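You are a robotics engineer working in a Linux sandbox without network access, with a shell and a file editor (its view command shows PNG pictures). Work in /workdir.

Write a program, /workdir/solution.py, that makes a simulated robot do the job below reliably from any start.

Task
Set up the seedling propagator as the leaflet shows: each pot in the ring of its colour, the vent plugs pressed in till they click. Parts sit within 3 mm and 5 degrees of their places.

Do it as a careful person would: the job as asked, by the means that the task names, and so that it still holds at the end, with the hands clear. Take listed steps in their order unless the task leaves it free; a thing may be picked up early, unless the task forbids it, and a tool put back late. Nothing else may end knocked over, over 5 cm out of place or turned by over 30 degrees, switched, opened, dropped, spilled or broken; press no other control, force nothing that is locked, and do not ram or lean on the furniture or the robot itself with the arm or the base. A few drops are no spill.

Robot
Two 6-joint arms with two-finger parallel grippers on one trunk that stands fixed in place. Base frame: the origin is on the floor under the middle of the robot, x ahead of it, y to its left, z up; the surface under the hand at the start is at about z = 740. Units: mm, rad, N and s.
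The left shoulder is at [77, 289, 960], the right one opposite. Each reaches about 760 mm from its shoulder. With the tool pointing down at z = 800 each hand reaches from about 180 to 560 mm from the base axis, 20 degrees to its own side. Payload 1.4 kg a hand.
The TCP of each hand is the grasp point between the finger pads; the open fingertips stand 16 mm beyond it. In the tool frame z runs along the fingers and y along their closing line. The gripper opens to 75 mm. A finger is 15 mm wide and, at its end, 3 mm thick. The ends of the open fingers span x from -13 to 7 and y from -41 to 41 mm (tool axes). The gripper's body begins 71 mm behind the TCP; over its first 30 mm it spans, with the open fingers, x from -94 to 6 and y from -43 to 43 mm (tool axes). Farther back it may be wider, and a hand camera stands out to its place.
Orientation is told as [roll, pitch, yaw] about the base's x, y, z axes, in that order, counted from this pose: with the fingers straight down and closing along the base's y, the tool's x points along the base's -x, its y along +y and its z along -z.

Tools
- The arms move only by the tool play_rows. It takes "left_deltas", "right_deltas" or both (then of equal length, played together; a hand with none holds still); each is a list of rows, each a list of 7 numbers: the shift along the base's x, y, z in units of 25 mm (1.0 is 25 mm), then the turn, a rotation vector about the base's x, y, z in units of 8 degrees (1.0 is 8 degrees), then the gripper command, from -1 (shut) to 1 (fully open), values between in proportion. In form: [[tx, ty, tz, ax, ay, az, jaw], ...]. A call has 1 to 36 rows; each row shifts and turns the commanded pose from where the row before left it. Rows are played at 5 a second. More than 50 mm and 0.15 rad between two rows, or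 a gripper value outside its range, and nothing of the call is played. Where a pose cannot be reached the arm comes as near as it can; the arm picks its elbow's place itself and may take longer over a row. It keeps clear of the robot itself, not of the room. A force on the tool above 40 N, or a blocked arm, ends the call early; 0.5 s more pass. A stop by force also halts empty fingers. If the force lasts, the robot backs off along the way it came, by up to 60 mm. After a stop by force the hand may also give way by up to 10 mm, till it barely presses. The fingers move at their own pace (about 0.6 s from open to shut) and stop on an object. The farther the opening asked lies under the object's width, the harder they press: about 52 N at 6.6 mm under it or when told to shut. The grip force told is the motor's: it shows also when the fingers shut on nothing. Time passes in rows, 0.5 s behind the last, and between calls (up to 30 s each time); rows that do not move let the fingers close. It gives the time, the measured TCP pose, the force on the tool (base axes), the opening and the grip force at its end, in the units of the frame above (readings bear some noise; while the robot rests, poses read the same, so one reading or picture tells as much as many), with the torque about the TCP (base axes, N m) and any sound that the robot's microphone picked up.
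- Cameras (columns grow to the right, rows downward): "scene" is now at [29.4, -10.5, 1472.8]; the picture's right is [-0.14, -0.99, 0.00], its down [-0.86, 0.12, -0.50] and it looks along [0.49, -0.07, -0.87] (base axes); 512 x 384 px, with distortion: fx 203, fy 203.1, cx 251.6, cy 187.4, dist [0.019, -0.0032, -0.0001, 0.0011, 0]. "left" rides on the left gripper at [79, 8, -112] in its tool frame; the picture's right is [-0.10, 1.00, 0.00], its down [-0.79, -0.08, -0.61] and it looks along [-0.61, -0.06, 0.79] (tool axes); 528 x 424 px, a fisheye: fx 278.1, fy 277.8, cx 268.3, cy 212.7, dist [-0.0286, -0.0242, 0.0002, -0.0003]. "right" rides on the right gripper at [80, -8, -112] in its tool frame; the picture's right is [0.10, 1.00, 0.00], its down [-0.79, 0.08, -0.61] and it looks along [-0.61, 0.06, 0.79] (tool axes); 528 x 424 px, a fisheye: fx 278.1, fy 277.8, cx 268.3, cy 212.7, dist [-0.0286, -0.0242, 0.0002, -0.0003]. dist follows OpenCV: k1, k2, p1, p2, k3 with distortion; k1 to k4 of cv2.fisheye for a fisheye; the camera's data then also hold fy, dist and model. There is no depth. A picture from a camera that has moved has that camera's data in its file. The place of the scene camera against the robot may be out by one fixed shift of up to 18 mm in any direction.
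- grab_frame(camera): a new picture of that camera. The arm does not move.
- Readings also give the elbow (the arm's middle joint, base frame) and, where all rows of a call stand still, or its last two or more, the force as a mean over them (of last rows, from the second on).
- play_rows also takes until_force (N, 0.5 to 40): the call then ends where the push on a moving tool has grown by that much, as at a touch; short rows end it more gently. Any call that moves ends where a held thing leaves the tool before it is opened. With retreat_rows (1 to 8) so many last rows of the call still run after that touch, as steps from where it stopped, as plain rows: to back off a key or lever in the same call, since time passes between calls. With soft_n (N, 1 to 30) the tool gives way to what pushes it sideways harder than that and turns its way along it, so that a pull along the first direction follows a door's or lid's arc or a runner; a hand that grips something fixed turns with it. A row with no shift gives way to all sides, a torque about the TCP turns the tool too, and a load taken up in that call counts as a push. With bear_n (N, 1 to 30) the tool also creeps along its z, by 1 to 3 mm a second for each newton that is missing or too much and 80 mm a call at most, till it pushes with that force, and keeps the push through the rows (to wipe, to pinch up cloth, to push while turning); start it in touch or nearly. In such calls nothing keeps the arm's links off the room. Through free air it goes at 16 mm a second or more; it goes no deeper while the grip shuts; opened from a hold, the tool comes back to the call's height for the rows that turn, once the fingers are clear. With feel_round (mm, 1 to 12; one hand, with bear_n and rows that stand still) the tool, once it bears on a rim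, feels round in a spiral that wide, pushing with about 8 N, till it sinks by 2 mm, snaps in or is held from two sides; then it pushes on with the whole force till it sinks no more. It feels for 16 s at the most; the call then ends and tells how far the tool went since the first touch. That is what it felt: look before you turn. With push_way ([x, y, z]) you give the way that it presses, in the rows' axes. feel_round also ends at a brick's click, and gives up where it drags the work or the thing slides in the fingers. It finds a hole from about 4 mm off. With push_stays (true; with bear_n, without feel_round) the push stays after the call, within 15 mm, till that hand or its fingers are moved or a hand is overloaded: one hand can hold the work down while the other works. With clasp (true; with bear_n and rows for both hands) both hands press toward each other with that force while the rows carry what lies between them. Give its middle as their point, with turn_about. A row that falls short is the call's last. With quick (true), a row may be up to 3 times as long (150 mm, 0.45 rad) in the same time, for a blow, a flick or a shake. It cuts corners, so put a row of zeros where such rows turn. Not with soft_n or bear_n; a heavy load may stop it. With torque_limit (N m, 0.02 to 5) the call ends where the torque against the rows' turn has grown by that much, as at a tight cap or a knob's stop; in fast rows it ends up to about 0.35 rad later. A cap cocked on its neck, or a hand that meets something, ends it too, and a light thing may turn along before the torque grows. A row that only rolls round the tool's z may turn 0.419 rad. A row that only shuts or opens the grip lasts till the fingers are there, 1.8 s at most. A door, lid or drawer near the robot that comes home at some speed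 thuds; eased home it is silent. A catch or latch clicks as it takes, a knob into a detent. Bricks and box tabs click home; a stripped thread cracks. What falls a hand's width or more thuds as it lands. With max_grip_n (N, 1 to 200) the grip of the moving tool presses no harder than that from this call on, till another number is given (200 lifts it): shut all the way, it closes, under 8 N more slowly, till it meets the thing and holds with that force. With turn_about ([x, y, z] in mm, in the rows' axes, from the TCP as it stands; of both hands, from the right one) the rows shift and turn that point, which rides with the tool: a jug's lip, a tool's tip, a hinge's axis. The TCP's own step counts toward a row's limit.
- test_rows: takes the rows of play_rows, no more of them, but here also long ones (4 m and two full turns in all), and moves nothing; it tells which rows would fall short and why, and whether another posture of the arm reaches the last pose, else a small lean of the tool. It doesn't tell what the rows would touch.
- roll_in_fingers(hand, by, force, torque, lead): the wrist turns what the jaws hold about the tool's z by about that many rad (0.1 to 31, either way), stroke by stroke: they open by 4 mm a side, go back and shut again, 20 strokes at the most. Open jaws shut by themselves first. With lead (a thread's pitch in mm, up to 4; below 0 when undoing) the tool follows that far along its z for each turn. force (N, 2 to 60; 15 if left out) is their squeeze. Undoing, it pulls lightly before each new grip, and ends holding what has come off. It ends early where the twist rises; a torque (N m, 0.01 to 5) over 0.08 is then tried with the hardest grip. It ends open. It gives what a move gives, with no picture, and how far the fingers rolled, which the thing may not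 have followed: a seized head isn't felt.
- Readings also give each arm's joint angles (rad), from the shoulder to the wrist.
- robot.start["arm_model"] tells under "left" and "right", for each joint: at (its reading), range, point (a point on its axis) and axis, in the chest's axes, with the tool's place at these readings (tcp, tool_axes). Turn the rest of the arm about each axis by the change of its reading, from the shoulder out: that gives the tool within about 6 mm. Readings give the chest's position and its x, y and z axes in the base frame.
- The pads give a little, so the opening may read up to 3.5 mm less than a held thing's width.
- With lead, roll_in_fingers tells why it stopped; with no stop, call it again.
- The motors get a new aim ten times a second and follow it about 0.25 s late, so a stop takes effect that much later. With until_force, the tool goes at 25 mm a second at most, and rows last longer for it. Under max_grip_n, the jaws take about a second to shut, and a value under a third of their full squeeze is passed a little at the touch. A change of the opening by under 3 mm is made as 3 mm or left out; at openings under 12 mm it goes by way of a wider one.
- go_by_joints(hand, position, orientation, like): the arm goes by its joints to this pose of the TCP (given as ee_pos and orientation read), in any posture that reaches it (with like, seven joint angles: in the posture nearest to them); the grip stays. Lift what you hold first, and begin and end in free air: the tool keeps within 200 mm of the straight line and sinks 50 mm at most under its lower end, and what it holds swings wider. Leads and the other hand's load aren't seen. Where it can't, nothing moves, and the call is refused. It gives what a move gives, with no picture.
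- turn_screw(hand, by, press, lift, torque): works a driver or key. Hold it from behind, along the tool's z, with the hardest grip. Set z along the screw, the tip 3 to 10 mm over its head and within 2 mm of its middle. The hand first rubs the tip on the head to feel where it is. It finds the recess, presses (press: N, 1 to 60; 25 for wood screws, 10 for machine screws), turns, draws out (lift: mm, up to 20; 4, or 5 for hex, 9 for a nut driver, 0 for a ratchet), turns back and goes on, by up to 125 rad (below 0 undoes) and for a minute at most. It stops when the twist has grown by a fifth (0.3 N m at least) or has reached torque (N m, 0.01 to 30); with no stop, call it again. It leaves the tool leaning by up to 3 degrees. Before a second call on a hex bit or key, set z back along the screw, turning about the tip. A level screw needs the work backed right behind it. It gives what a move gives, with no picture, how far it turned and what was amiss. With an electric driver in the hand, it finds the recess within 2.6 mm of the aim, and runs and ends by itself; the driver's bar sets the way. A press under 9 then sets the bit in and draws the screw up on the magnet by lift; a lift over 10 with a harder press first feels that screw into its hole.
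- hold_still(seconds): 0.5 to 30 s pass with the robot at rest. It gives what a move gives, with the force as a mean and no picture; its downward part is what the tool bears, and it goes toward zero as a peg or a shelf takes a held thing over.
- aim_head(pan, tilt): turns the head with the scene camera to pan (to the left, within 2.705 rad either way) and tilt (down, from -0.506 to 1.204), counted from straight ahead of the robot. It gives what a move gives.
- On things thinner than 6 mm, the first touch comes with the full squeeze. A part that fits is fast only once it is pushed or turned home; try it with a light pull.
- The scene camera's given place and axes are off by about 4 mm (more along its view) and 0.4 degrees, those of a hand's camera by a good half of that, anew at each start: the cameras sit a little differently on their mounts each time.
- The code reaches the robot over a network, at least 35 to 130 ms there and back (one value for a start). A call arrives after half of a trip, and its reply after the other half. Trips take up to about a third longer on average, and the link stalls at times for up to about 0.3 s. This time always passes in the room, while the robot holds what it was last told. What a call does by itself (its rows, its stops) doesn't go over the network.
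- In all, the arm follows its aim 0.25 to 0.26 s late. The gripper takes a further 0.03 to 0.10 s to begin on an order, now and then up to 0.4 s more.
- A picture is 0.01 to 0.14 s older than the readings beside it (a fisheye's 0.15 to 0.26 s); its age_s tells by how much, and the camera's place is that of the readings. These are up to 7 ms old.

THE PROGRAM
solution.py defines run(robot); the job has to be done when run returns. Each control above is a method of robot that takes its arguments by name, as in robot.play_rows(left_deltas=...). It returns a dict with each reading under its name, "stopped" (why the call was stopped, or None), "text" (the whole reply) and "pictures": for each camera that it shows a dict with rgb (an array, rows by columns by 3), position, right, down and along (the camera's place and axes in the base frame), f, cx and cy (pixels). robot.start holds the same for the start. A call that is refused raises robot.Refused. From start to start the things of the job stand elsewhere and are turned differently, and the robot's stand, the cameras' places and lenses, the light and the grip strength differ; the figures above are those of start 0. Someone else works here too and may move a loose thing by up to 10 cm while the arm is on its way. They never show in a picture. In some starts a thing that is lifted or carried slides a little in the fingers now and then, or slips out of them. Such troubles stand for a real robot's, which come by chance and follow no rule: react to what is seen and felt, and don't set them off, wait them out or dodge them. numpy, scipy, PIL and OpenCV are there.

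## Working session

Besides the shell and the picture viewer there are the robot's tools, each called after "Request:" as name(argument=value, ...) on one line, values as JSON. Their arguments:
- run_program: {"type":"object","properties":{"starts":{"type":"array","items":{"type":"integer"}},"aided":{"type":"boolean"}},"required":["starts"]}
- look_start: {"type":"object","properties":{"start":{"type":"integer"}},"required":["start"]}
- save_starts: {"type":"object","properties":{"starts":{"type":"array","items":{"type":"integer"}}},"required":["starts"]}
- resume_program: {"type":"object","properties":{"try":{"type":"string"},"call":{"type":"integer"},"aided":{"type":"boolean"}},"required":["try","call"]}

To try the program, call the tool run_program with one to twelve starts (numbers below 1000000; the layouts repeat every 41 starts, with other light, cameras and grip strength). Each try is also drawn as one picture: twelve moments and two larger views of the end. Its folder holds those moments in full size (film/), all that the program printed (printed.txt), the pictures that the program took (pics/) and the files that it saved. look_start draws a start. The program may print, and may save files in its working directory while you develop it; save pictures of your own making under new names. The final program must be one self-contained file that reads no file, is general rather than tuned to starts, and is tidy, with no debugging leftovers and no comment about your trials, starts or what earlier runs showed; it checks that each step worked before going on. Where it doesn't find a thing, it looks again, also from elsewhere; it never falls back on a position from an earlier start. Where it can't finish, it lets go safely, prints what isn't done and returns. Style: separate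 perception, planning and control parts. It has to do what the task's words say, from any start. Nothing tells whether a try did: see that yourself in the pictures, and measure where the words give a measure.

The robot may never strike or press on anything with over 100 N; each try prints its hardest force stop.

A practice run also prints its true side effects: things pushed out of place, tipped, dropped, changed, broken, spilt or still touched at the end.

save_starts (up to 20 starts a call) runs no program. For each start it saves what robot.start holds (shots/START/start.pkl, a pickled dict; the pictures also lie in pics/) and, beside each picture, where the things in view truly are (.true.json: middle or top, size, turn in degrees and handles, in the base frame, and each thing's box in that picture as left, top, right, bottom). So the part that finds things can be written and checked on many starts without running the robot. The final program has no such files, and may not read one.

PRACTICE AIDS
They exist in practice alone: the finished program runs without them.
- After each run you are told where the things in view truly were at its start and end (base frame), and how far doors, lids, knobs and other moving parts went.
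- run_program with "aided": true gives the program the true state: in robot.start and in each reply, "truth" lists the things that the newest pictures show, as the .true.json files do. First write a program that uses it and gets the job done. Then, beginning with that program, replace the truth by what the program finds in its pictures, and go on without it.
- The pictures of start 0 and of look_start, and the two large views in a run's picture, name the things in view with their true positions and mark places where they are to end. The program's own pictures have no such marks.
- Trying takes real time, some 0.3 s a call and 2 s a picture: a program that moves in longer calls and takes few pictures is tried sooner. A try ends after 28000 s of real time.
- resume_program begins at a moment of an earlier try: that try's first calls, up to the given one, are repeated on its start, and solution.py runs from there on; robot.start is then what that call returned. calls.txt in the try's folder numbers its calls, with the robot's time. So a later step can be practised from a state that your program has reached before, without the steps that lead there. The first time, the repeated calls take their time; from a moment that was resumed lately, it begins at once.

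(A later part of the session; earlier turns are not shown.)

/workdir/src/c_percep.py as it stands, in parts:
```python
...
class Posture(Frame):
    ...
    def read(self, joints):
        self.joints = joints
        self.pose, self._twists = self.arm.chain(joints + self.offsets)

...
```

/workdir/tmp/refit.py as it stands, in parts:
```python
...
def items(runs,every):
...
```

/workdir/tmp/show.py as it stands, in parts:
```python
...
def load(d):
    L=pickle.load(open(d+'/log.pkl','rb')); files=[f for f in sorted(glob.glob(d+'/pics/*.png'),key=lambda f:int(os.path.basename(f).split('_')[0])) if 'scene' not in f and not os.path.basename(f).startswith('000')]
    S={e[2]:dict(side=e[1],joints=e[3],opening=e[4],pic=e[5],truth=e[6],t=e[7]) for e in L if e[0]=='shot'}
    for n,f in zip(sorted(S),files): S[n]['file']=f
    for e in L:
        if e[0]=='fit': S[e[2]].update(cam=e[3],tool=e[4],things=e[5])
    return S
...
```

```bash
cd /workdir && export OMP_NUM_THREADS=1 && python tmp/sum.py 034 | grep -E "^0|\[|S:|RF|AGAIN|RESTART|T:|d[0-9.]+ .*d[0-9]" | grep -vE "^ +[0-9]+ [a-z ]+ [lr][0-9]+/-?[0-9]+\([0-9.]+\) \.* ?d[0-9.]+ (P[0-9]+ )?r[0-9.]+ ok S:(rack|dome)( END.*)? *$" | cut -c1-260; cat > tmp/final.py <<'E'
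# final offsets of the parts from their places: against the part that takes them / against the tray
import sys,glob,pickle,numpy as np
R={"yellow": (56, 27), "white": (56, -27), "blue": (-56, 27), "orange": (-56, -27)}
def rot(a): a=np.radians(a); return np.array([[np.cos(a),-np.sin(a)],[np.sin(a),np.cos(a)]])
for d in [x for a in sys.argv[1:] for x in sorted(glob.glob(f'/workdir/runs/{a}*'))]:
    L=pickle.load(open(d+'/log.pkl','rb')); T={}; P=[]
    for e in L:
        if e[0]=='shot':
            for t in e[6]: T[t['name']]=t
            p=[t for t in e[6] if 'plug' in t['name']]
            if len(p)==2: P=p
    if not T: continue
    c=lambda n:np.array(T[n]['centre'][:2]); tr,ra,do,tu,fl='green water tray','grey pot rack','clear dome','black gauge tube','orange float'
    ty=T[tr]['yaw']; near=lambda y:ty+180*round((y-ty)/180); n=np.linalg.norm
    o=[f"rack {n(c(ra)-c(tr)):.1f} dome {n(c(do)-c(tr)):.1f} tube {n(c(tu)-c(ra)):.1f}/{n(c(tu)-c(tr)):.1f} t{T[tu]['tilt']} float {n(c(fl)-c(tu)):.1f}/{n(c(fl)-c(tr)):.1f} t{T[fl]['tilt']}"]
    for k,v in R.items():
        m=k+' seedling pot'; o.append(f"{k[0]} {n(c(m)-c(ra)-rot(T[ra]['yaw'])@v):.1f}/{n(c(m)-c(tr)-rot(near(T[ra]['yaw']))@v):.1f} t{T[m]['tilt']}")
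    print(d.split('/')[-1],*o)
E
python tmp/final.py 028 029 034
```

```text
034_start69 
    59 rack r7/15(0.2) ... d4.37 ... d1.35 r2.06 ok 
   308 float r12/15(0.3) ... d40.4 .... d41.2 .. d1.03 r1.06 ok 
   638 dome r13/30(1.5) [the dome does not show in the hand] r3.07 
034_start70 
034_start83 
   140 tube r22/10(0.2) . RF45/0.76/t13 d18.2 .. RF43/0.79/t14 d18.4 .. RF43/0.84/t14 d18.0 .... d4.63 r2.65 ok 
034_start84 
   144 tube r22/10(0.3) .. d22.7 . d1.51 r1.38 ok 
   272 orange pot r42/10(0.2) [the fingers missed the orange pot] S:orange 
   574 plug r28/10(0.0) . d7.05 .. d2.17 P9 r1.43 ok 
034_start86 
    59 rack r7/15(0.1) ..... d5.55 . d6.22 . d1.59 r1.08 ok 
   499 dome l47/15(0.3) T:'stopped in row 5 (left hand): the held thing left the tool; the commanded po [the left arm was stopped (the held thing left the tool)] S:dome 
034_start88 
   175 tube r22/10(0.3) .... d17.6 .... d0.8 r0.75 ok 
   488 blue pot r42/10(0.2) RF90/0.72/t0 ... d1.59 r1.8 ok S:rack 
   553 dome l13/25(0.7) T:'stopped in row 16 (left hand): the held thing left the tool; the commanded p [the left arm was stopped (the held thing left the tool)] S:dome 
034_start90 
   330 blue pot r42/20(0.3) AGAIN [the blue pot is not where it was] S:blue reloc 
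   633 dome r13/50(8.7)> AGAIN r2.91 
034_start93 
    60 rack r7/15(0.1) .... d6.04 ... d5.78 .... d4.88 .... d5.39 ... d5.19 .. d4.77 .... d4.92 .... d5.46 [the rack does not go in] r2.72 
   612 blue pot r42/0(0.8) RF88/0.80/t1 . d1.27 r1.68 ok S:rack 
034_start95 S:white 
   232 tube r22/30(1.8) . d22.9 . d0.67 r1.33 ok 
   507 white pot r42/50(8.1)> AGAIN [the white pot is not where it was] S:white 
   533 white pot r42/50(9.4)> AGAIN [the white pot is not where it was] S:white 
   556 white pot r42/50(10.5)> AGAIN [the white pot is not where it was] S:white 
   582 white pot r42/55(10.7)> RF97/0.72/t5 r4.4 
   680 dome r47/60(11.5)> AGAIN r6.13 
   787 plug r28/30(1.5) AGAIN [the plug is not where it was] S:plug reloc 
034_start96 
   124 rack r7/35(3.4) ..... d3.77 .... d3.05 .... d8.2 . d3.46 .... d3.91 ... d11.3 ... d2.75 r2.11 ok 
034_start97 
034_start99 
   206 float l12/35(2.8) ... d33.8 ... d1.62 r1.76 ok 
   316 white pot l42/40(6.4) [the white pot cannot be put down as it is held] r7.2 
028_start0 rack 1.0 dome 1.4 tube 1.0/0.0 t0 float 1.0/1.0 t0 y 1.6/1.3 t0 w 1.5/2.4 t0 b 2.0/2.2 t0 o 1.3/0.7 t0
028_start19 rack 1.0 dome 1.0 tube 1.4/1.0 t0 float 0.0/1.0 t0 y 2.0/1.0 t0 w 1.2/1.0 t0 b 2.1/2.6 t0 o 0.8/1.3 t0
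028_start22 rack 1.0 dome 1.0 tube 2.0/1.0 t0 float 1.0/1.4 t0 y 0.6/1.9 t0 w 1.2/2.7 t0 b 1.7/1.9 t0 o 1.1/1.5 t0
028_start25 rack 1.4 dome 0.0 tube 2.2/2.2 t0 float 1.0/2.0 t0 y 2.5/3.9 t0 w 0.7/1.2 t0 b 1.3/1.7 t0 o 2.1/3.4 t0
028_start5 rack 1.0 dome 1.0 tube 1.4/1.0 t0 float 0.0/1.0 t0 y 2.0/0.0 t0 w 1.5/2.2 t0 b 0.5/1.0 t0 o 1.1/1.0 t0
028_start6 rack 1.0 dome 1.0 tube 1.4/2.2 t0 float 1.0/3.2 t0 y 2.8/3.3 t0 w 1.7/2.4 t0 b 1.9/2.6 t0 o 1.1/2.0 t0
029_start43 rack 1.0 dome 1.0 tube 0.0/1.0 t0 float 1.0/1.4 t0 y 1.1/1.8 t0 w 1.1/2.0 t0 b 2.5/2.3 t0 o 1.1/1.1 t0
029_start45 rack 1.4 dome 1.0 tube 1.0/1.0 t0 float 1.0/2.0 t0 y 0.8/1.1 t0 w 2.0/2.3 t0 b 1.6/1.8 t0 o 1.6/0.2 t0
029_start48 rack 1.4 dome 1.4 tube 1.0/1.0 t0 float 0.0/1.0 t0 y 1.5/1.0 t0 w 0.3/1.2 t0 b 2.1/3.1 t0 o 2.6/3.1 t0
029_start50 rack 1.4 dome 1.4 tube 0.0/1.4 t0 float 0.0/1.4 t0 y 1.2/0.9 t0 w 0.7/2.1 t0 b 2.4/3.7 t0 o 1.4/2.2 t0
029_start57 rack 1.4 dome 1.4 tube 1.0/2.2 t0 float 1.0/3.2 t0 y 1.0/1.0 t0 w 1.0/1.0 t0 b 1.0/1.0 t0 o 1.4/2.8 t0
029_start59 rack 1.4 dome 1.0 tube 0.0/1.4 t0 float 1.0/1.0 t0 y 1.5/2.3 t0 w 2.2/2.0 t0 b 1.3/2.2 t0 o 0.3/1.1 t0
029_start61 rack 2.2 dome 1.4 tube 1.4/2.2 t0 float 1.0/2.8 t0 y 2.5/1.7 t0 w 1.5/0.8 t0 b 1.4/1.2 t0 o 0.8/2.5 t0
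029_start65 rack 2.2 dome 1.4 tube 1.4/3.0 t0 float 0.0/3.0 t0 y 0.9/2.8 t0 w 1.9/4.1 t0 b 0.9/3.1 t0 o 1.1/2.9 t0
029_start68 rack 1.0 dome 1.0 tube 1.0/2.0 t0 float 0.0/2.0 t0 y 1.5/2.8 t0 w 0.1/1.8 t0 b 1.5/1.4 t0 o 1.7/1.6 t0
029_start70 rack 1.0 dome 277.5 tube 1.4/2.2 t0 float 1.0/2.8 t0 y 1.7/2.5 t0 w 0.9/1.8 t0 b 337.7/336.9 t81 o 0.8/1.8 t0
034_start69 rack 2.0 dome 0.0 tube 1.4/3.2 t0 float 1.0/4.1 t0 y 0.6/2.6 t0 w 0.8/2.8 t0 b 1.9/2.9 t0 o 1.6/3.5 t0
034_start70 rack 0.0 dome 1.4 tube 2.0/2.0 t0 float 1.0/1.0 t0 y 1.2/1.2 t0 w 0.6/0.6 t0 b 1.5/1.5 t0 o 0.8/0.8 t0
034_start83 rack 1.4 dome 1.0 tube 1.0/1.0 t0 float 1.0/0.0 t0 y 1.0/2.2 t0 w 2.0/3.2 t0 b 1.4/0.0 t0 o 1.4/2.0 t0
034_start84 rack 0.0 dome 1.4 tube 1.4/1.4 t0 float 0.0/1.4 t0 y 1.8/1.8 t0 w 1.2/1.2 t0 b 0.9/0.9 t0 o 1.8/1.8 t0
034_start86 rack 0.0 dome 1.0 tube 1.4/1.4 t0 float 1.0/1.0 t0 y 1.7/1.7 t0 w 2.2/2.2 t0 b 2.3/2.3 t0 o 2.6/2.6 t0
034_start88 rack 1.4 dome 0.0 tube 1.0/1.0 t0 float 1.0/0.0 t0 y 2.0/3.9 t0 w 0.6/1.3 t0 b 2.6/0.3 t0 o 1.6/0.1 t0
034_start90 rack 2.0 dome 1.0 tube 1.4/3.2 t0 float 0.0/3.2 t0 y 1.4/3.4 t0 w 1.8/3.7 t0 b 0.4/2.4 t0 o 1.2/2.8 t0
034_start93 rack 1.0 dome 0.0 tube 1.0/1.4 t0 float 0.0/1.4 t0 y 0.2/1.9 t0 w 1.7/2.7 t0 b 1.6/3.1 t0 o 0.8/1.8 t0
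034_start95 rack 1.0 dome 0.0 tube 1.0/1.4 t0 float 1.0/2.2 t0 y 1.4/1.9 t0 w 1.1/0.4 t0 b 1.2/0.6 t0 o 1.0/1.9 t0
034_start96 rack 2.2 dome 2.0 tube 1.0/2.8 t0 float 0.0/2.8 t0 y 1.6/3.3 t0 w 2.4/3.9 t0 b 1.6/3.3 t0 o 1.1/3.3 t0
034_start97 rack 0.0 dome 1.0 tube 2.0/2.0 t0 float 0.0/2.0 t0 y 1.5/2.6 t0 w 2.7/3.4 t0 b 1.4/2.1 t0 o 0.6/0.6 t0
034_start99 rack 1.0 dome 1.4 tube 1.4/1.0 t0 float 1.0/2.0 t0 y 1.6/2.5 t0 w 2.4/3.0 t0 b 2.1/2.7 t0 o 2.6/3.4 t0
```

```bash
cd /workdir && ls start0/pics shots/3 shots/3/pics && python - <<'E'
import json
d=json.load(open('shots/3/pics/'+[f for f in __import__('os').listdir('shots/3/pics') if 'scene' in f and 'true' in f][0]))
print(json.dumps(d)[:1800])
import cv2
im=cv2.imread('start0/pics/000_scene.png'); print(im.shape); cv2.imwrite('tmp/m.png',cv2.resize(im,None,fx=2.4,fy=2.4,interpolation=cv2.INTER_CUBIC))
E
```

```text
shots/3:
pics
start.pkl

shots/3/pics:
000_left.json
000_left.png
000_left.true.json
000_right.json
000_right.png
000_right.true.json
000_scene.json
000_scene.png
000_scene.true.json

start0/pics:
000_left.json
000_left.png
000_right.json
000_right.png
000_scene.json
000_scene.png
{"time_s": 0.0, "things": [{"name": "green water tray", "centre": [369.0, 18.0, 757.0], "size": [202.0, 132.0, 34.0], "yaw": 99.0, "tilt": 0, "foot_top_z": [740.0, 774.0], "box": [217, 173, 288, 220]}, {"name": "grey pot rack", "centre": [487.0, -209.0, 762.0], "size": [179.0, 109.0, 44.0], "yaw": 9.0, "tilt": 0, "foot_top_z": [740.0, 784.0], "box": [307, 141, 347, 191]}, {"name": "clear dome", "centre": [481.0, 266.0, 790.0], "size": [192.0, 122.0, 100.0], "yaw": -12.0, "tilt": 0, "foot_top_z": [740.0, 840.0], "box": [150, 132, 207, 193]}, {"name": "orange seedling pot", "centre": [218.0, -24.0, 774.0], "size": [42.0, 42.0, 68.0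], "yaw": -53.0, "tilt": 0, "foot_top_z": [740.0, 808.0], "box": [257, 234, 272, 251]}, {"name": "white seedling pot", "centre": [539.0, 108.0, 773.0], "size": [42.0, 42.0, 67.0], "yaw": 93.0, "tilt": 0, "foot_top_z": [740.0, 807.0], "box": [221, 138, 234, 156]}, {"name": "blue seedling pot", "centre": [349.0, -322.0, 774.0], "size": [42.0, 42.0, 68.0], "yaw": -42.0, "tilt": 0, "foot_top_z": [740.0, 808.0], "box": [357, 196, 375, 213]}, {"name": "yellow seedling pot", "centre": [508.0, -322.0, 773.0], "size": [42.0, 42.0, 66.0], "yaw": 95.0, "tilt": 0, "foot_top_z": [740.0, 806.0], "box": [350, 153, 366, 169]}, {"name": "black gauge tube", "centre": [303.0, 191.0, 762.0], "size": [22.0, 22.0, 44.0], "yaw": 166.0, "tilt": 0, "foot_top_z": [740.0, 784.0], "box": [188, 205, 198, 218]}, {"name": "orange float", "centre": [224.0, 143.0, 773.0], "size": [14.0, 14.0, 66.0], "yaw": 108.0, "tilt": 0, "foot_top_z": [740.0, 806.0], "box": [201, 232, 209, 243]}, {"name": "red vent plug", "centre": [314.0, 271.0, 750.0], "size": [28.0, 28.0, 20.0], "yaw": 133.0, "tilt": 0, "foot_top_z": [740.0, 760.0], "box": [163, 203, 173, 214]}, {"name": "red vent plug", 
(384, 512, 3)
```

View /workdir/tmp/m.png

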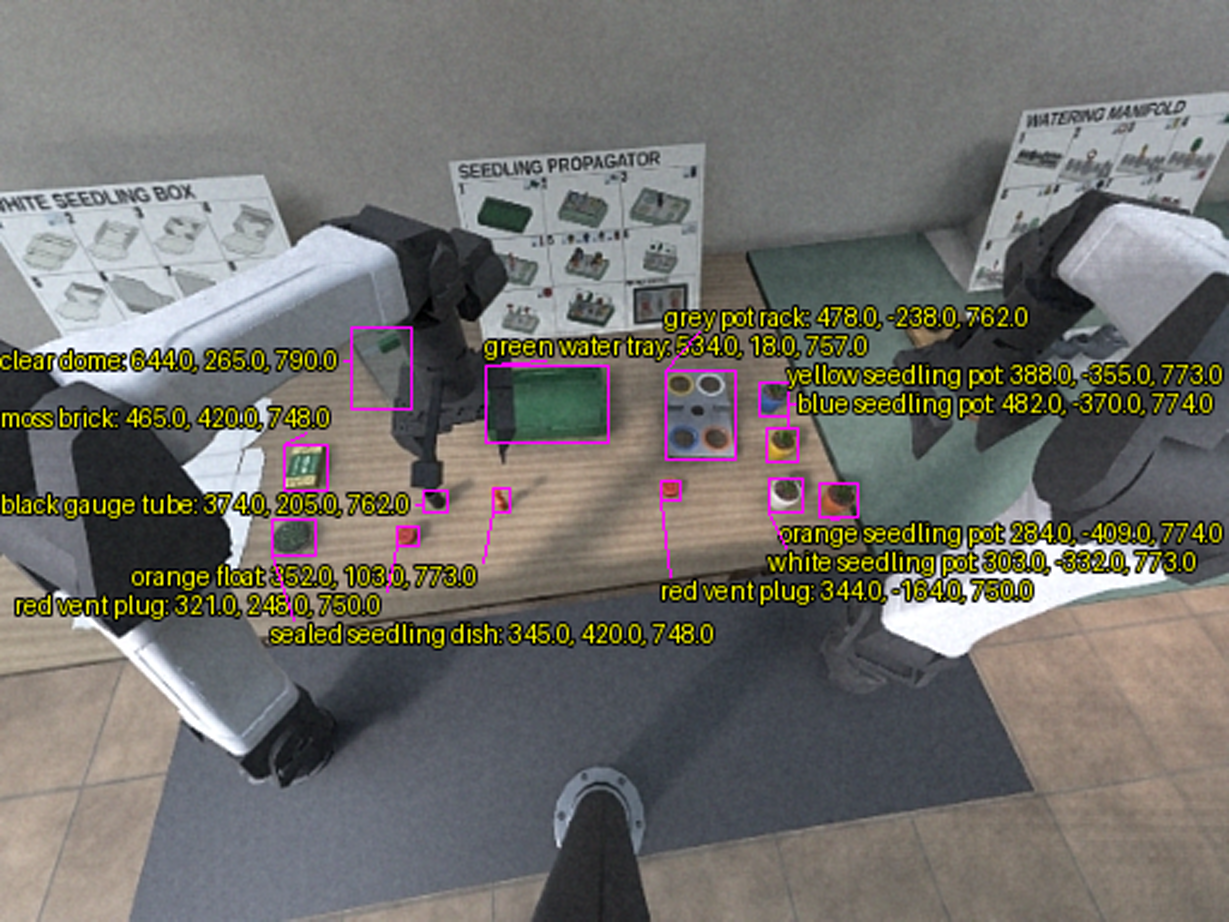

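```bash
cd /workdir && export OMP_NUM_THREADS=1 && cat > tmp/bias.py <<'E'
# true offsets of parts from their seats (along/across the line of sight; outward from the shoulder) at the last line-up, when down, and after release; and the host's own shift
import sys,glob,pickle,re,numpy as np,collections
np.set_printoptions(precision=2,suppress=True,linewidth=200)
R={"yellow": (56, 27), "white": (56, -27), "blue": (-56, 27), "orange": (-56, -27)}
N={'tray':'green water tray','rack':'grey pot rack','dome':'clear dome','tube':'black gauge tube','float':'orange float',**{c+' pot':c+' seedling pot' for c in R}}
HOST={'rack':'tray','dome':'tray','tube':'rack','float':'tube',**{c+' pot':'rack' for c in R}}
def rot(a): a=np.radians(a); return np.array([[np.cos(a),-np.sin(a)],[np.sin(a),np.cos(a)]])
D=collections.defaultdict(list)
for d in [x for a in sys.argv[1:] for x in sorted(glob.glob(f'/workdir/runs/{a}*'))]:
    L=pickle.load(open(d+'/log.pkl','rb')); S={e[2]:{t['name']:t for t in e[6]} for e in L if e[0]=='shot'}; F={e[2]:e for e in L if e[0]=='fit'}
    for blk in open(d+'/dbg.txt').read().split(' MOVE ')[1:]:
        name=re.match(r'(.*?) (left|right)',blk)[1]
        if name not in HOST or ' down ' not in blk or 'MISHAP' in blk or blk.count(' down ')>1: continue
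        pre,post=blk.split(' down '); nums=lambda s:[int(x) for x in re.findall(r' #(\d+) ',s)]
        ns=[nums(pre[:pre.rfind(' align ')])[-1],nums(pre)[-1],nums(post)[0]]
        try:
            cam=F[ns[0]][3][:3,3]; h=S[ns[0]][N[HOST[name]]]; a=np.array(S[ns[0]][N[name]]['centre'][:2])-cam[:2]; a/=np.linalg.norm(a); A=np.array([a,[-a[1],a[0]]])
            o=[]
            for n in ns:
                t,hh=S[n][N[name]],S[n][N[HOST[name]]]; v=np.array(R.get(name.split()[0],(0,0)))
                o+=list(A@(np.array(t['centre'][:2])-hh['centre'][:2]-rot(hh['yaw'])@v))
            o+=list(A@(np.array(S[ns[2]][N[HOST[name]]]['centre'][:2])-h['centre'][:2]))
            D[name.split()[-1]].append(o)
        except KeyError: pass
for k,v in D.items():
    v=np.array(v); print(k,len(v),'\n  mean',v.mean(0),'\n  std ',v.std(0))
E
python tmp/bias.py 028 029 034
```

```text
float 26 
  mean [ 0.22 -0.    0.14 -0.22  0.24 -0.15  0.3   0.08] 
  std  [1.13 0.66 0.5  0.54 0.67 0.45 1.04 0.66]
pot 110 
  mean [-0.07 -0.05  0.53  0.17  0.85  0.23  0.02  0.06] 
  std  [1.08 0.73 0.97 0.78 1.02 0.77 0.51 0.41]
dome 27 
  mean [-0.04 -0.09  0.23 -0.15  0.22  0.03  0.    0.  ] 
  std  [0.89 0.76 0.84 0.67 0.72 0.6  0.   0.  ]
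tube 22 
  mean [-0.24  0.03  0.19 -0.06  0.48 -0.2   0.09 -0.11] 
  std  [0.71 0.76 0.65 0.73 0.71 0.67 0.87 0.79]
rack 19 
  mean [-0.41  0.07 -0.14  0.05 -0.09 -0.03  0.    0.  ] 
  std  [0.85 0.56 0.86 0.63 0.9  0.62 0.   0.  ]
```

```bash
cd /workdir && export OMP_NUM_THREADS=1 && cat > tmp/bias2.py <<'E'
# estimated against true offsets (foot of the part) at line-up, down and release
exec(open('/workdir/tmp/bias.py').read().split('D=collections')[0])
H={'rack':22,'dome':50,'tube':22,'float':33,'pot':34}
D=collections.defaultdict(list)
for d in [x for a in sys.argv[1:] for x in sorted(glob.glob(f'/workdir/runs/{a}*'))]:
    L=pickle.load(open(d+'/log.pkl','rb')); S={e[2]:{t['name']:t for t in e[6]} for e in L if e[0]=='shot'}; F={e[2]:e for e in L if e[0]=='fit'}
    for blk in open(d+'/dbg.txt').read().split(' MOVE ')[1:]:
        name=re.match(r'(.*?) (left|right)',blk)[1]
        if name not in HOST or ' down ' not in blk or 'MISHAP' in blk or blk.count(' down ')>1: continue
        pre,post=blk.split(' down '); nums=lambda s:[int(x) for x in re.findall(r' #(\d+) ',s)]
        ns=[nums(pre[:pre.rfind(' align ')])[-1],nums(pre)[-1],nums(post)[0]]
        try:
            cam=F[ns[0]][3][:3,3]; a=np.array(S[ns[0]][N[name]]['centre'][:2])-cam[:2]; a/=np.linalg.norm(a); A=np.array([a,[-a[1],a[0]]])
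            o=[];p=[]
            for n in ns:
                t,hh=S[n][N[name]],S[n][N[HOST[name]]]; v=np.array(R.get(name.split()[0],(0,0))); E={x[0]:x[1] for x in F[n][5]}
                o+=list(A@(np.array(t['centre'][:2])-hh['centre'][:2]-rot(hh['yaw'])@v))
                p+=list(A@((E[name]@[0,0,H[name.split()[-1]],1])[:2]-(E[HOST[name]]@[*v,22,1])[:2]))
            D[name.split()[-1]].append(o+p)
        except KeyError: pass
for k,v in D.items():
    v=np.array(v); t,e=v[:,:6],v[:,6:]; print(k,len(v),'\n  est mean',e.mean(0),'std',e.std(0),'\n  err mean',(e-t).mean(0),'std',(e-t).std(0))
E
python tmp/bias2.py 028 029 034; awk '/MOVE yellow/,/DONE yellow/' runs/034_start97/dbg.txt | cut -c1-200
```

```text
float 26 
  est mean [ 0.26 -0.12  0.19 -0.06 -0.03 -0.  ] std [0.88 0.49 0.79 0.39 0.66 0.34] 
  err mean [ 0.04 -0.12  0.05  0.15 -0.27  0.15] std [0.73 0.4  0.68 0.41 0.71 0.37]
pot 110 
  est mean [-0.03 -0.02  0.62  0.26  0.7   0.22] std [0.58 0.56 0.98 0.67 1.13 0.71] 
  err mean [ 0.04  0.03  0.1   0.08 -0.15 -0.01] std [0.92 0.49 0.83 0.45 0.84 0.51]
dome 27 
  est mean [ 0.11 -0.04  0.4  -0.11  0.04 -0.12] std [0.58 0.55 0.7  0.57 0.63 0.57] 
  err mean [ 0.15  0.05  0.17  0.04 -0.18 -0.15] std [0.63 0.61 0.66 0.52 0.71 0.45]
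tube 22 
  est mean [ 0.33 -0.04  0.66 -0.06  0.52 -0.13] std [0.4  0.57 0.75 0.57 1.   0.58] 
  err mean [ 0.58 -0.07  0.47  0.01  0.04  0.07] std [0.72 0.4  0.83 0.49 0.95 0.42]
rack 19 
  est mean [-0.08  0.03  0.28 -0.02  0.3  -0.12] std [0.42 0.38 0.85 0.57 0.89 0.55] 
  err mean [ 0.33 -0.03  0.42 -0.08  0.39 -0.09] std [0.7  0.56 0.46 0.41 0.48 0.45]
 402.7 MOVE yellow pot left w 42 tilt 15 cost 0.3 from [428.  59. 740.] to [542. 136. 744.] skew 0 cpu 53
 419.4   #63 m3 yellow pot 71/0.96 e[0.9 0.3 1. ]t0.0/0 rack 266/0.95 e[ 1.  -0.5 -0.2]y0.6t0.0/0
 422.1   #64 m1 yellow pot 90/0.96 e[0.8 0.4 1. ]t0.0/0 rack 245/0.92 e[ 0.9 -0.3 -0.2]y0.6t0.0/0
 424.1   #65 m1 yellow pot 102/0.98 e[0.8 0.4 1. ]t0.0/0 rack 204/0.89 e[ 1.  -0.3 -0.2]y0.6t0.0/0
 424.1 grasp miss [-0.6 -0.2  0.5][-0.1  0.  -0. ]
 426.3 closed 40.5 42
 426.3   #66 m1 yellow pot 83/0.93 e[0.4 1.4 1.4]t0.3/0 rack 193/0.91 e[ 1.1 -0.2 -0.2]y0.6t0.0/0
 428.1   #67 m1 yellow pot 84/0.97 e[0.3 1.1 0.9]t0.2/0 rack 185/0.93 e[ 1.  -0.2 -0.2]y0.5t0.0/0
 436.4   #68 m1 yellow pot 70/0.92 e[1.2 0.9 0.8]t0.7/0 rack 307/0.96 e[ 1.1  0.3 -0.2]y0.4t0.0/0
 443.3   #69 m5 yellow pot 49/0.96 e[1.6 1.1 0.2]t0.3/0 rack 257/0.94 e[ 1.   0.2 -0.2]y0.4t0.0/0
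 443.3 align [0.6 0.2 1.7][-0.1 -0.2  0. ]
 445.0 entered [ 0.5 -0.2  2.5][-0.1 -0.   0. ] [ 1.   0.6 -0.2]
 446.2    lower 15.98 [  0.1   0.6 -15. ][ 0.1  0.2 -0. ] [1.  0.2 1.1]
 447.4    lower 12.48 [  0.2   0.  -11.6][ 0.2  0.3 -0. ] [-0.8 -0.3 -0.1]
 448.5    lower 8.98 [  0.    0.6 -10. ][ 0.2  0.5 -0. ] [ 1.3  0.7 -0.5]
 449.7    lower 5.48 [ 2.1 -0.6 -3.2][-0.1 -0.4 -0. ] [-1.7  0.2  0.3]
 450.9    lower 1.98 [-1.2  0.5 -2.5][ 0.2  0.3 -0. ] [-0.6 -0.2 -0.7]
 452.0    lower -1.52 [-1.3  0.5 -0.9][ 0.2  0.4 -0. ] [ 1.1 -0.7 -0.3]
 453.2    lower -3 [-1.3  0.5 -0.9][ 0.2  0.4 -0. ] [ 0.9 -0.7  0.8]
 453.2   #70 m8 yellow pot 34/0.97 e[1.4 1.  0.1]t0.2/1 rack 241/0.84 e[ 0.9  0.2 -0.2]y0.4t0.0/0
 453.2 down [-1.5  0.5 -1.3][ 0.2  0.1 -0. ] fault 2.09 [ 0.9 -0.7  0.8]
 457.4   #71 m3 yellow pot 44/0.88 e[0.5 0.9 2.1]t0.6/0 rack 299/0.88 e[ 0.9  1.  -0.2]y0.4t0.0/0
 457.4 released [-0.3  0.6 -1.2][ 0.4 -0.4 -0. ] fault 1.57
 457.4 DONE yellow pot
```

```bash
cd /workdir && awk '$1>75 && $1<175' runs/034_start93/dbg.txt | cut -c1-170 | grep -v "lower" | head -48; echo; awk '$1>165 && $1<215' runs/034_start96/dbg.txt | cut -c1-170 | grep -v "lower" | head -24
```

```text
  93.3   #11 m13 rack 436/1.00 e[3.5 1.  0. ]y0.8t0.0/0 tray 0/0.00 e[ 1.7  1.1 -0. ]y0.0t0.0/0
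  95.8   #12 m1 rack 558/1.00 e[3.4 1.2 0. ]y0.8t0.0/0 tray 0/0.00 e[ 1.7  1.1 -0. ]y0.0t0.0/0
  97.8   #13 m1 rack 615/1.00 e[3.4 1.3 0. ]y0.8t0.0/0 tray 0/0.00 e[ 1.7  1.1 -0. ]y0.0t0.0/0
 102.9 grasp miss [-0.3 -0.  -0.9][-0.  -0.3  0. ]
 104.1 closed 7.3 7
 104.1   #14 m5 rack 606/1.00 e[2.5 0.4 0.5]y-0.3t0.0/0 tray 0/0.00 e[ 1.7  1.1 -0. ]y0.0t0.0/0
 105.8   #15 m1 rack 607/1.00 e[3.  0.5 1.3]y-0.2t0.0/0 tray 0/0.00 e[ 1.7  1.1 -0. ]y0.0t0.0/0
 112.5   #16 m1 rack 608/1.00 e[1.5 0.2 0.5]y-0.0t0.5/0 tray 137/0.89 e[ 1.9  1.1 -0. ]y0.0t0.0/0
 115.9   #17 m1 rack 609/0.99 e[ 1.9  1.8 -0.3]y0.2t0.4/0 tray 21/0.82 e[ 1.8  1.4 -0. ]y-0.1t0.0/0
 119.1   #18 m2 rack 610/1.00 e[1.8 1.9 0.9]y-0.1t0.3/1 tray 14/0.81 e[ 1.9  1.4 -0. ]y-0.0t0.0/0
 119.1 align [ 1.   0.5 -0.9][0.1 0.3 0. ]
 120.9 entered [-0.9 -1.1  0.9][-0.6  1.   0.1] [ 0.2  0.5 -1.4]
 129.3   #19 m8 rack 610/1.00 e[0.6 1.3 1.1]y0.1t0.6/1 tray 223/0.56 e[ 2.5  2.  -0. ]y0.1t0.0/0
 129.3 align [ 1.7  0.7 -0.6][-0.2  0.6  0. ]
 132.3   #20 m2 rack 610/1.00 e[ 1.1  1.  -0.1]y0.2t0.0/0 tray 227/0.59 e[ 2.5  2.1 -0. ]y0.1t0.0/0
 132.3 align [ 0.4 -0.9  0.6][-0.   0.  -0.1]
 134.0   #21 m1 rack 610/1.00 e[1.5 1.6 0.3]y0.1t0.1/0 tray 222/0.59 e[ 2.5  2.1 -0. ]y0.0t0.0/0
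 134.0 align [ 0.  -0.6  0.2][ 0.  -0.  -0.1]
 135.6 entered [-1.8 -2.  -0.1][-0.5  0.7 -0. ] [1.6 1.  2.4]
 138.1   #22 m3 rack 610/1.00 e[ 2.1  2.  -0.6]y0.2t0.8/1 tray 234/0.67 e[ 2.4  2.  -0. ]y-0.1t0.0/0
 138.1 down [-2.9 -2.2 -3.5][-0.5  0.6 -0.2] fault 6.04 [-2.  -1.1  2.6]
 141.0   #23 m2 rack 610/1.00 e[ 0.8  1.3 -0.1]y-0.1t0.3/0 tray 199/0.70 e[ 2.6  2.2 -0. ]y-0.1t0.0/0
 141.0 align [ 0.9  1.  -0.4][ 0.3 -0.2  0. ]
 146.2   #24 m4 rack 610/1.00 e[1.  1.4 0.4]y-0.1t0.1/0 tray 259/0.42 e[ 2.6  2.2 -0. ]y-0.1t0.0/0
 146.2 align [0.7 0.9 1.1][ 0.1 -0.   0.1]
 147.9   #25 m1 rack 610/1.00 e[1.8 1.6 0.3]y-0.1t0.1/0 tray 222/0.58 e[ 2.7  2.2 -0. ]y-0.1t0.0/0
 147.9 align [-0.1 -0.4  0.2][-0.1 -0.   0. ]
 149.7 entered [-0.8 -2.6 -0. ][-0.5  0.6 -0.2] [1.  0.9 3. ]
 152.2   #26 m3 rack 610/1.00 e[ 2.2  2.1 -0.6]y-0.1t0.7/1 tray 225/0.59 e[ 2.6  2.1 -0. ]y-0.2t0.0/0
 152.2 down [-2.8 -2.2 -3.4][-0.4  0.5 -0.1] fault 5.78 [-0.7 -0.4  3.6]
 156.2   #27 m3 rack 610/1.00 e[1.3 1.5 0.1]y0.7t0.8/1 tray 238/0.57 e[ 2.7  2.2 -0. ]y-0.2t0.0/0
 156.2 align [ 1.1  1.9 -0.6][ 0.4 -0.7  0.2]
 157.8   #28 m1 rack 610/1.00 e[0.7 1.5 0.6]y-0.2t0.3/0 tray 256/0.48 e[ 2.6  2.4 -0. ]y-0.1t0.0/0
 157.8 align [-0.5  1.  -0.1][ 0.2 -0.2  0. ]
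 160.7   #29 m2 rack 610/1.00 e[0.7 1.  0.1]y-0.2t0.2/0 tray 260/0.54 e[ 2.6  2.4 -0. ]y-0.1t0.0/0
 160.7 align [-0.6  0.6  0.4][ 0.1 -0.2  0.1]
 166.0   #30 m4 rack 610/1.00 e[ 1.   1.4 -0.3]y-0.2t0.0/0 tray 198/0.74 e[ 2.6  2.4 -0. ]y-0.1t0.0/0
 166.0 align [-0.9 -1.  -0.2][ 0.  -0.   0.1]

 165.9   #26 m3 rack 436/0.75 e[-0.8 -1.8 -0.5]y-0.1t0.6/1 tray 224/0.79 e[-1.  -1.9  0. ]y0.0t0.4/0
 165.9 align [-0.3  0.8  0.6][-0.1  0.3  0.1]
 167.9 entered [0.8 1.8 3.5][-0.3  1.5  0.2] [ 0.7 -0.4 -0.7]
 176.5   #27 m8 rack 352/0.85 e[-1.  -2.1  0.3]y0.1t0.9/1 tray 289/0.79 e[-1.  -2.3  0.1]y0.0t0.3/0
 176.5 align [ 0.7 -1.3  0.3][-0.1  0.7 -0.1]
 180.6   #28 m3 rack 361/0.86 e[-0.8 -2.3  0.1]y0.2t0.7/1 tray 292/0.79 e[-1.  -2.5  0.1]y-0.0t0.2/0
 180.6 align [ 0.5 -1.3 -0.4][ 0.   0.5 -0.2]
 188.3   #29 m6 rack 360/0.81 e[-0.8 -1.8 -0.5]y-0.1t0.9/1 tray 292/0.81 e[-1.1 -2.7  0.1]y-0.0t0.2/0
 188.3 align [-0.6 -1.  -0.8][-0.1  0.7  0. ]
 192.2   #30 m3 rack 362/0.83 e[-0.5 -2.5 -0.6]y0.0t0.9/1 tray 293/0.80 e[-1.1 -2.8  0.1]y-0.0t0.2/0
 192.2 align [-0.8 -0.3 -0.8][-0.1  0.7 -0.1]
 195.5 entered [-0.9 -1.2  0.1][-0.5  2.9 -0.1] [0.8 0.5 0.8]
 198.5   #31 m4 rack 223/0.90 e[-1.2 -1.8 -0.7]y-0.0t1.9/2 tray 291/0.63 e[-1.  -2.7  0.1]y-0.0t0.2/0
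 198.5 down [-2.4 -0.2 -1.2][-0.8  1.5  0. ] fault 3.77 [-0.3  0.2  1.3]
 203.7   #32 m4 rack 301/0.88 e[-0.8 -2.8 -0.1]y-0.2t0.9/1 tray 289/0.80 e[-1.  -2.8  0.1]y-0.0t0.2/0
 203.7 align [0.5 0.9 0.7][-0.1  0.8  0.2]
 205.6   #33 m1 rack 304/0.87 e[-1.2 -2.5 -0. ]y-0.1t0.7/1 tray 290/0.81 e[-1.  -2.9  0.1]y-0.0t0.2/0
 205.6 align [0.9 0.6 0.6][-0.   0.6  0. ]
 208.5   #34 m2 rack 359/0.78 e[-0.8 -2.3  0.2]y0.2t0.9/1 tray 292/0.81 e[-1.  -2.9  0.1]y0.0t0.2/0
 208.5 align [-0.6 -0.7 -0.6][-0.2  0.8 -0.2]
 212.7   #35 m3 rack 360/0.81 e[-0.8 -2.6  0.1]y0.1t0.8/1 tray 292/0.80 e[-1.  -3.   0.1]y0.0t0.2/0
 212.7 align [-0.5 -0.4 -0.5][-0.1  0.7 -0.1]
 214.7 entered [-0.2 -1.6  0.8][-0.7  2.7 -0. ] [ 0.6 -0.3 -0.3]
```

```bash
cd /workdir && export OMP_NUM_THREADS=1 && cat tmp/pts.py | head -30; python tmp/pts.py 034_start93 tray 264 16 21 && python -c "
import cv2; print(cv2.imread('tmp/m.png').shape)"
```

```text
# usage: pts.py run name half n n n : standalone fit of a thing in logged shots, shows used points (green good, red bad)
import sys; args=sys.argv[1:]; __name__='x'
exec(open('/workdir/tmp/show.py').read())
S=load('runs/'+args[0]); name=args[1]; half=float(args[2]); ims=[]
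for n in map(int,args[3:]):
    s=S[n]; things=[Thing(KINDS[k],pose=T) for k,T,*_ in s['things']]; own=max([(c,i) for i,(k,T,c,*_) in enumerate(s['things']) if k.startswith(name)])[1]; own=things[own]
    class Sh: view=view_of(s); camera=s['cam']
    hand=Thing(hand_kind(round(s['opening'])),pose=s['tool'])
    g=Thing(own.kind,pose=own.pose); k=try_pose(Sh,g,g.spread(1,1,1,1),[t for t in things if t is not own]+[hand,Thing(make_deck())])
    px=Sh.view.pixels(carry(inverse(s['cam'])@g.world,k.points)); ok=(k.weights>0.3)&(length(px-k.found)<1.2)
    c=Sh.view.pixels(carry(inverse(s['cam']),g.middle)); print(n,k.count,round(k.match,2),round(k.seen,2),round(k.in_view,2),'fill',round(k.fill,2),'dist',length(s['cam'][:3,3]-g.middle).round())
    ims.append(dots(Sh.view.rgb,[(px[ok],(0,255,0)),(px[~ok],(0,0,255)),(k.found[~ok],(255,255,0))],220/half,(c[0]-half,c[1]-half,c[0]+half,c[1]+half)))
mont(ims,4)
if os.environ.get('PROF'):
    i=np.flatnonzero(~ok)[::6]
    for j in i:
        line=px[j]+np.arange(-6,4.1,1)[:,None]*k.normals[j]
        print(px[j].round(),COLOURS[k.colours[j]],'w',k.weights[j].round(2),'off',((k.found[j]-px[j])@k.normals[j]).round(1)); print('  col',Sh.view.lookup(line,np.full(len(line),k.colours[j]),np.zeros(len(line),bool))); r=Sh.view.sample(Sh.view.rgb,line[None])[0]; print(r.T.round())
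16 137 0.89 0.31 0.52 fill 1.0 dist 210.0
21 223 0.69 0.41 0.67 fill 1.0 dist 145.0
(302, 1720, 3)
```

View /workdir/tmp/m.png

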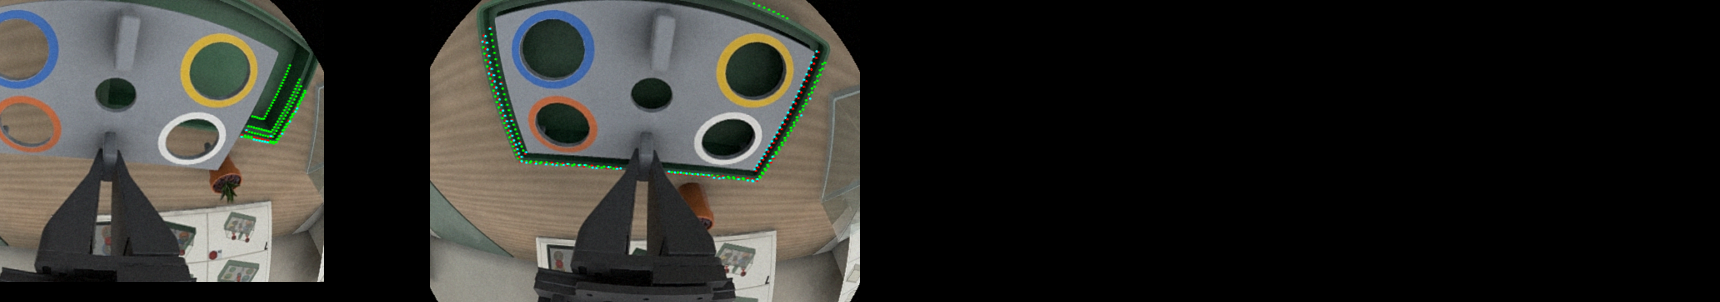

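```bash
cd /workdir && ls && ls src tmp | head -100 && wc -l src/*.py solution.py
```

```text
build.py
pics
runs
shots
solution.py
src
start0
tmp
src:
a_geometry.py
b_models.py
c_percep.py
d_plan.py
e_control.py

tmp:
G.json
G2.json
R
armerr.py
armerr2.py
asheld.py
band.py
base.py
bcmp.py
bench.py
bias.py
bias2.py
c_percep_old.py
corner.py
cover.py
creep.py
dbg.py
dettest.py
dev.py
dimfit.py
domebias2.py
e.py
ed.py
exp1.py
exp2.py
exp3.py
exp_hand.py
exp_osc.py
exp_see.py
exp_skew.py
exp_top.py
f0.txt
f1.txt
f_old.txt
fake.py
fake_lie.py
fake_lie2.py
fake_top.py
fakeall.sh
final.py
fing.py
finger.pkl
fingerfit.py
geo.py
geomfit.py
geomfit2.py
hist.py
jcheck.py
kin.py
kinds_dev.py
kp.py
lagfit.py
late.py
layouts.pkl
links.py
m.png
m1.png
m2.png
m3.png
mont.py
o.py
o1.txt
o2.txt
osc.py
peck.py
plantest.py
plays.py
plot.py
plot2.py
potbias2.py
potstat.py
pts.py
r0.txt
r1.txt
rackbias.py
rackbias2.py
rackfit.py
rackviews.pkl
recon.py
refit.py
refit2.py
rep.py
replan.py
s1.pkl
s2.pkl
sagtest.py
seatedtest.py
selfcol.py
selfhit.py
show.py
slips.py
smoke.py
   199 src/a_geometry.py
   288 src/b_models.py
   682 src/c_percep.py
   414 src/d_plan.py
   622 src/e_control.py
  2248 solution.py
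  4453 total
```

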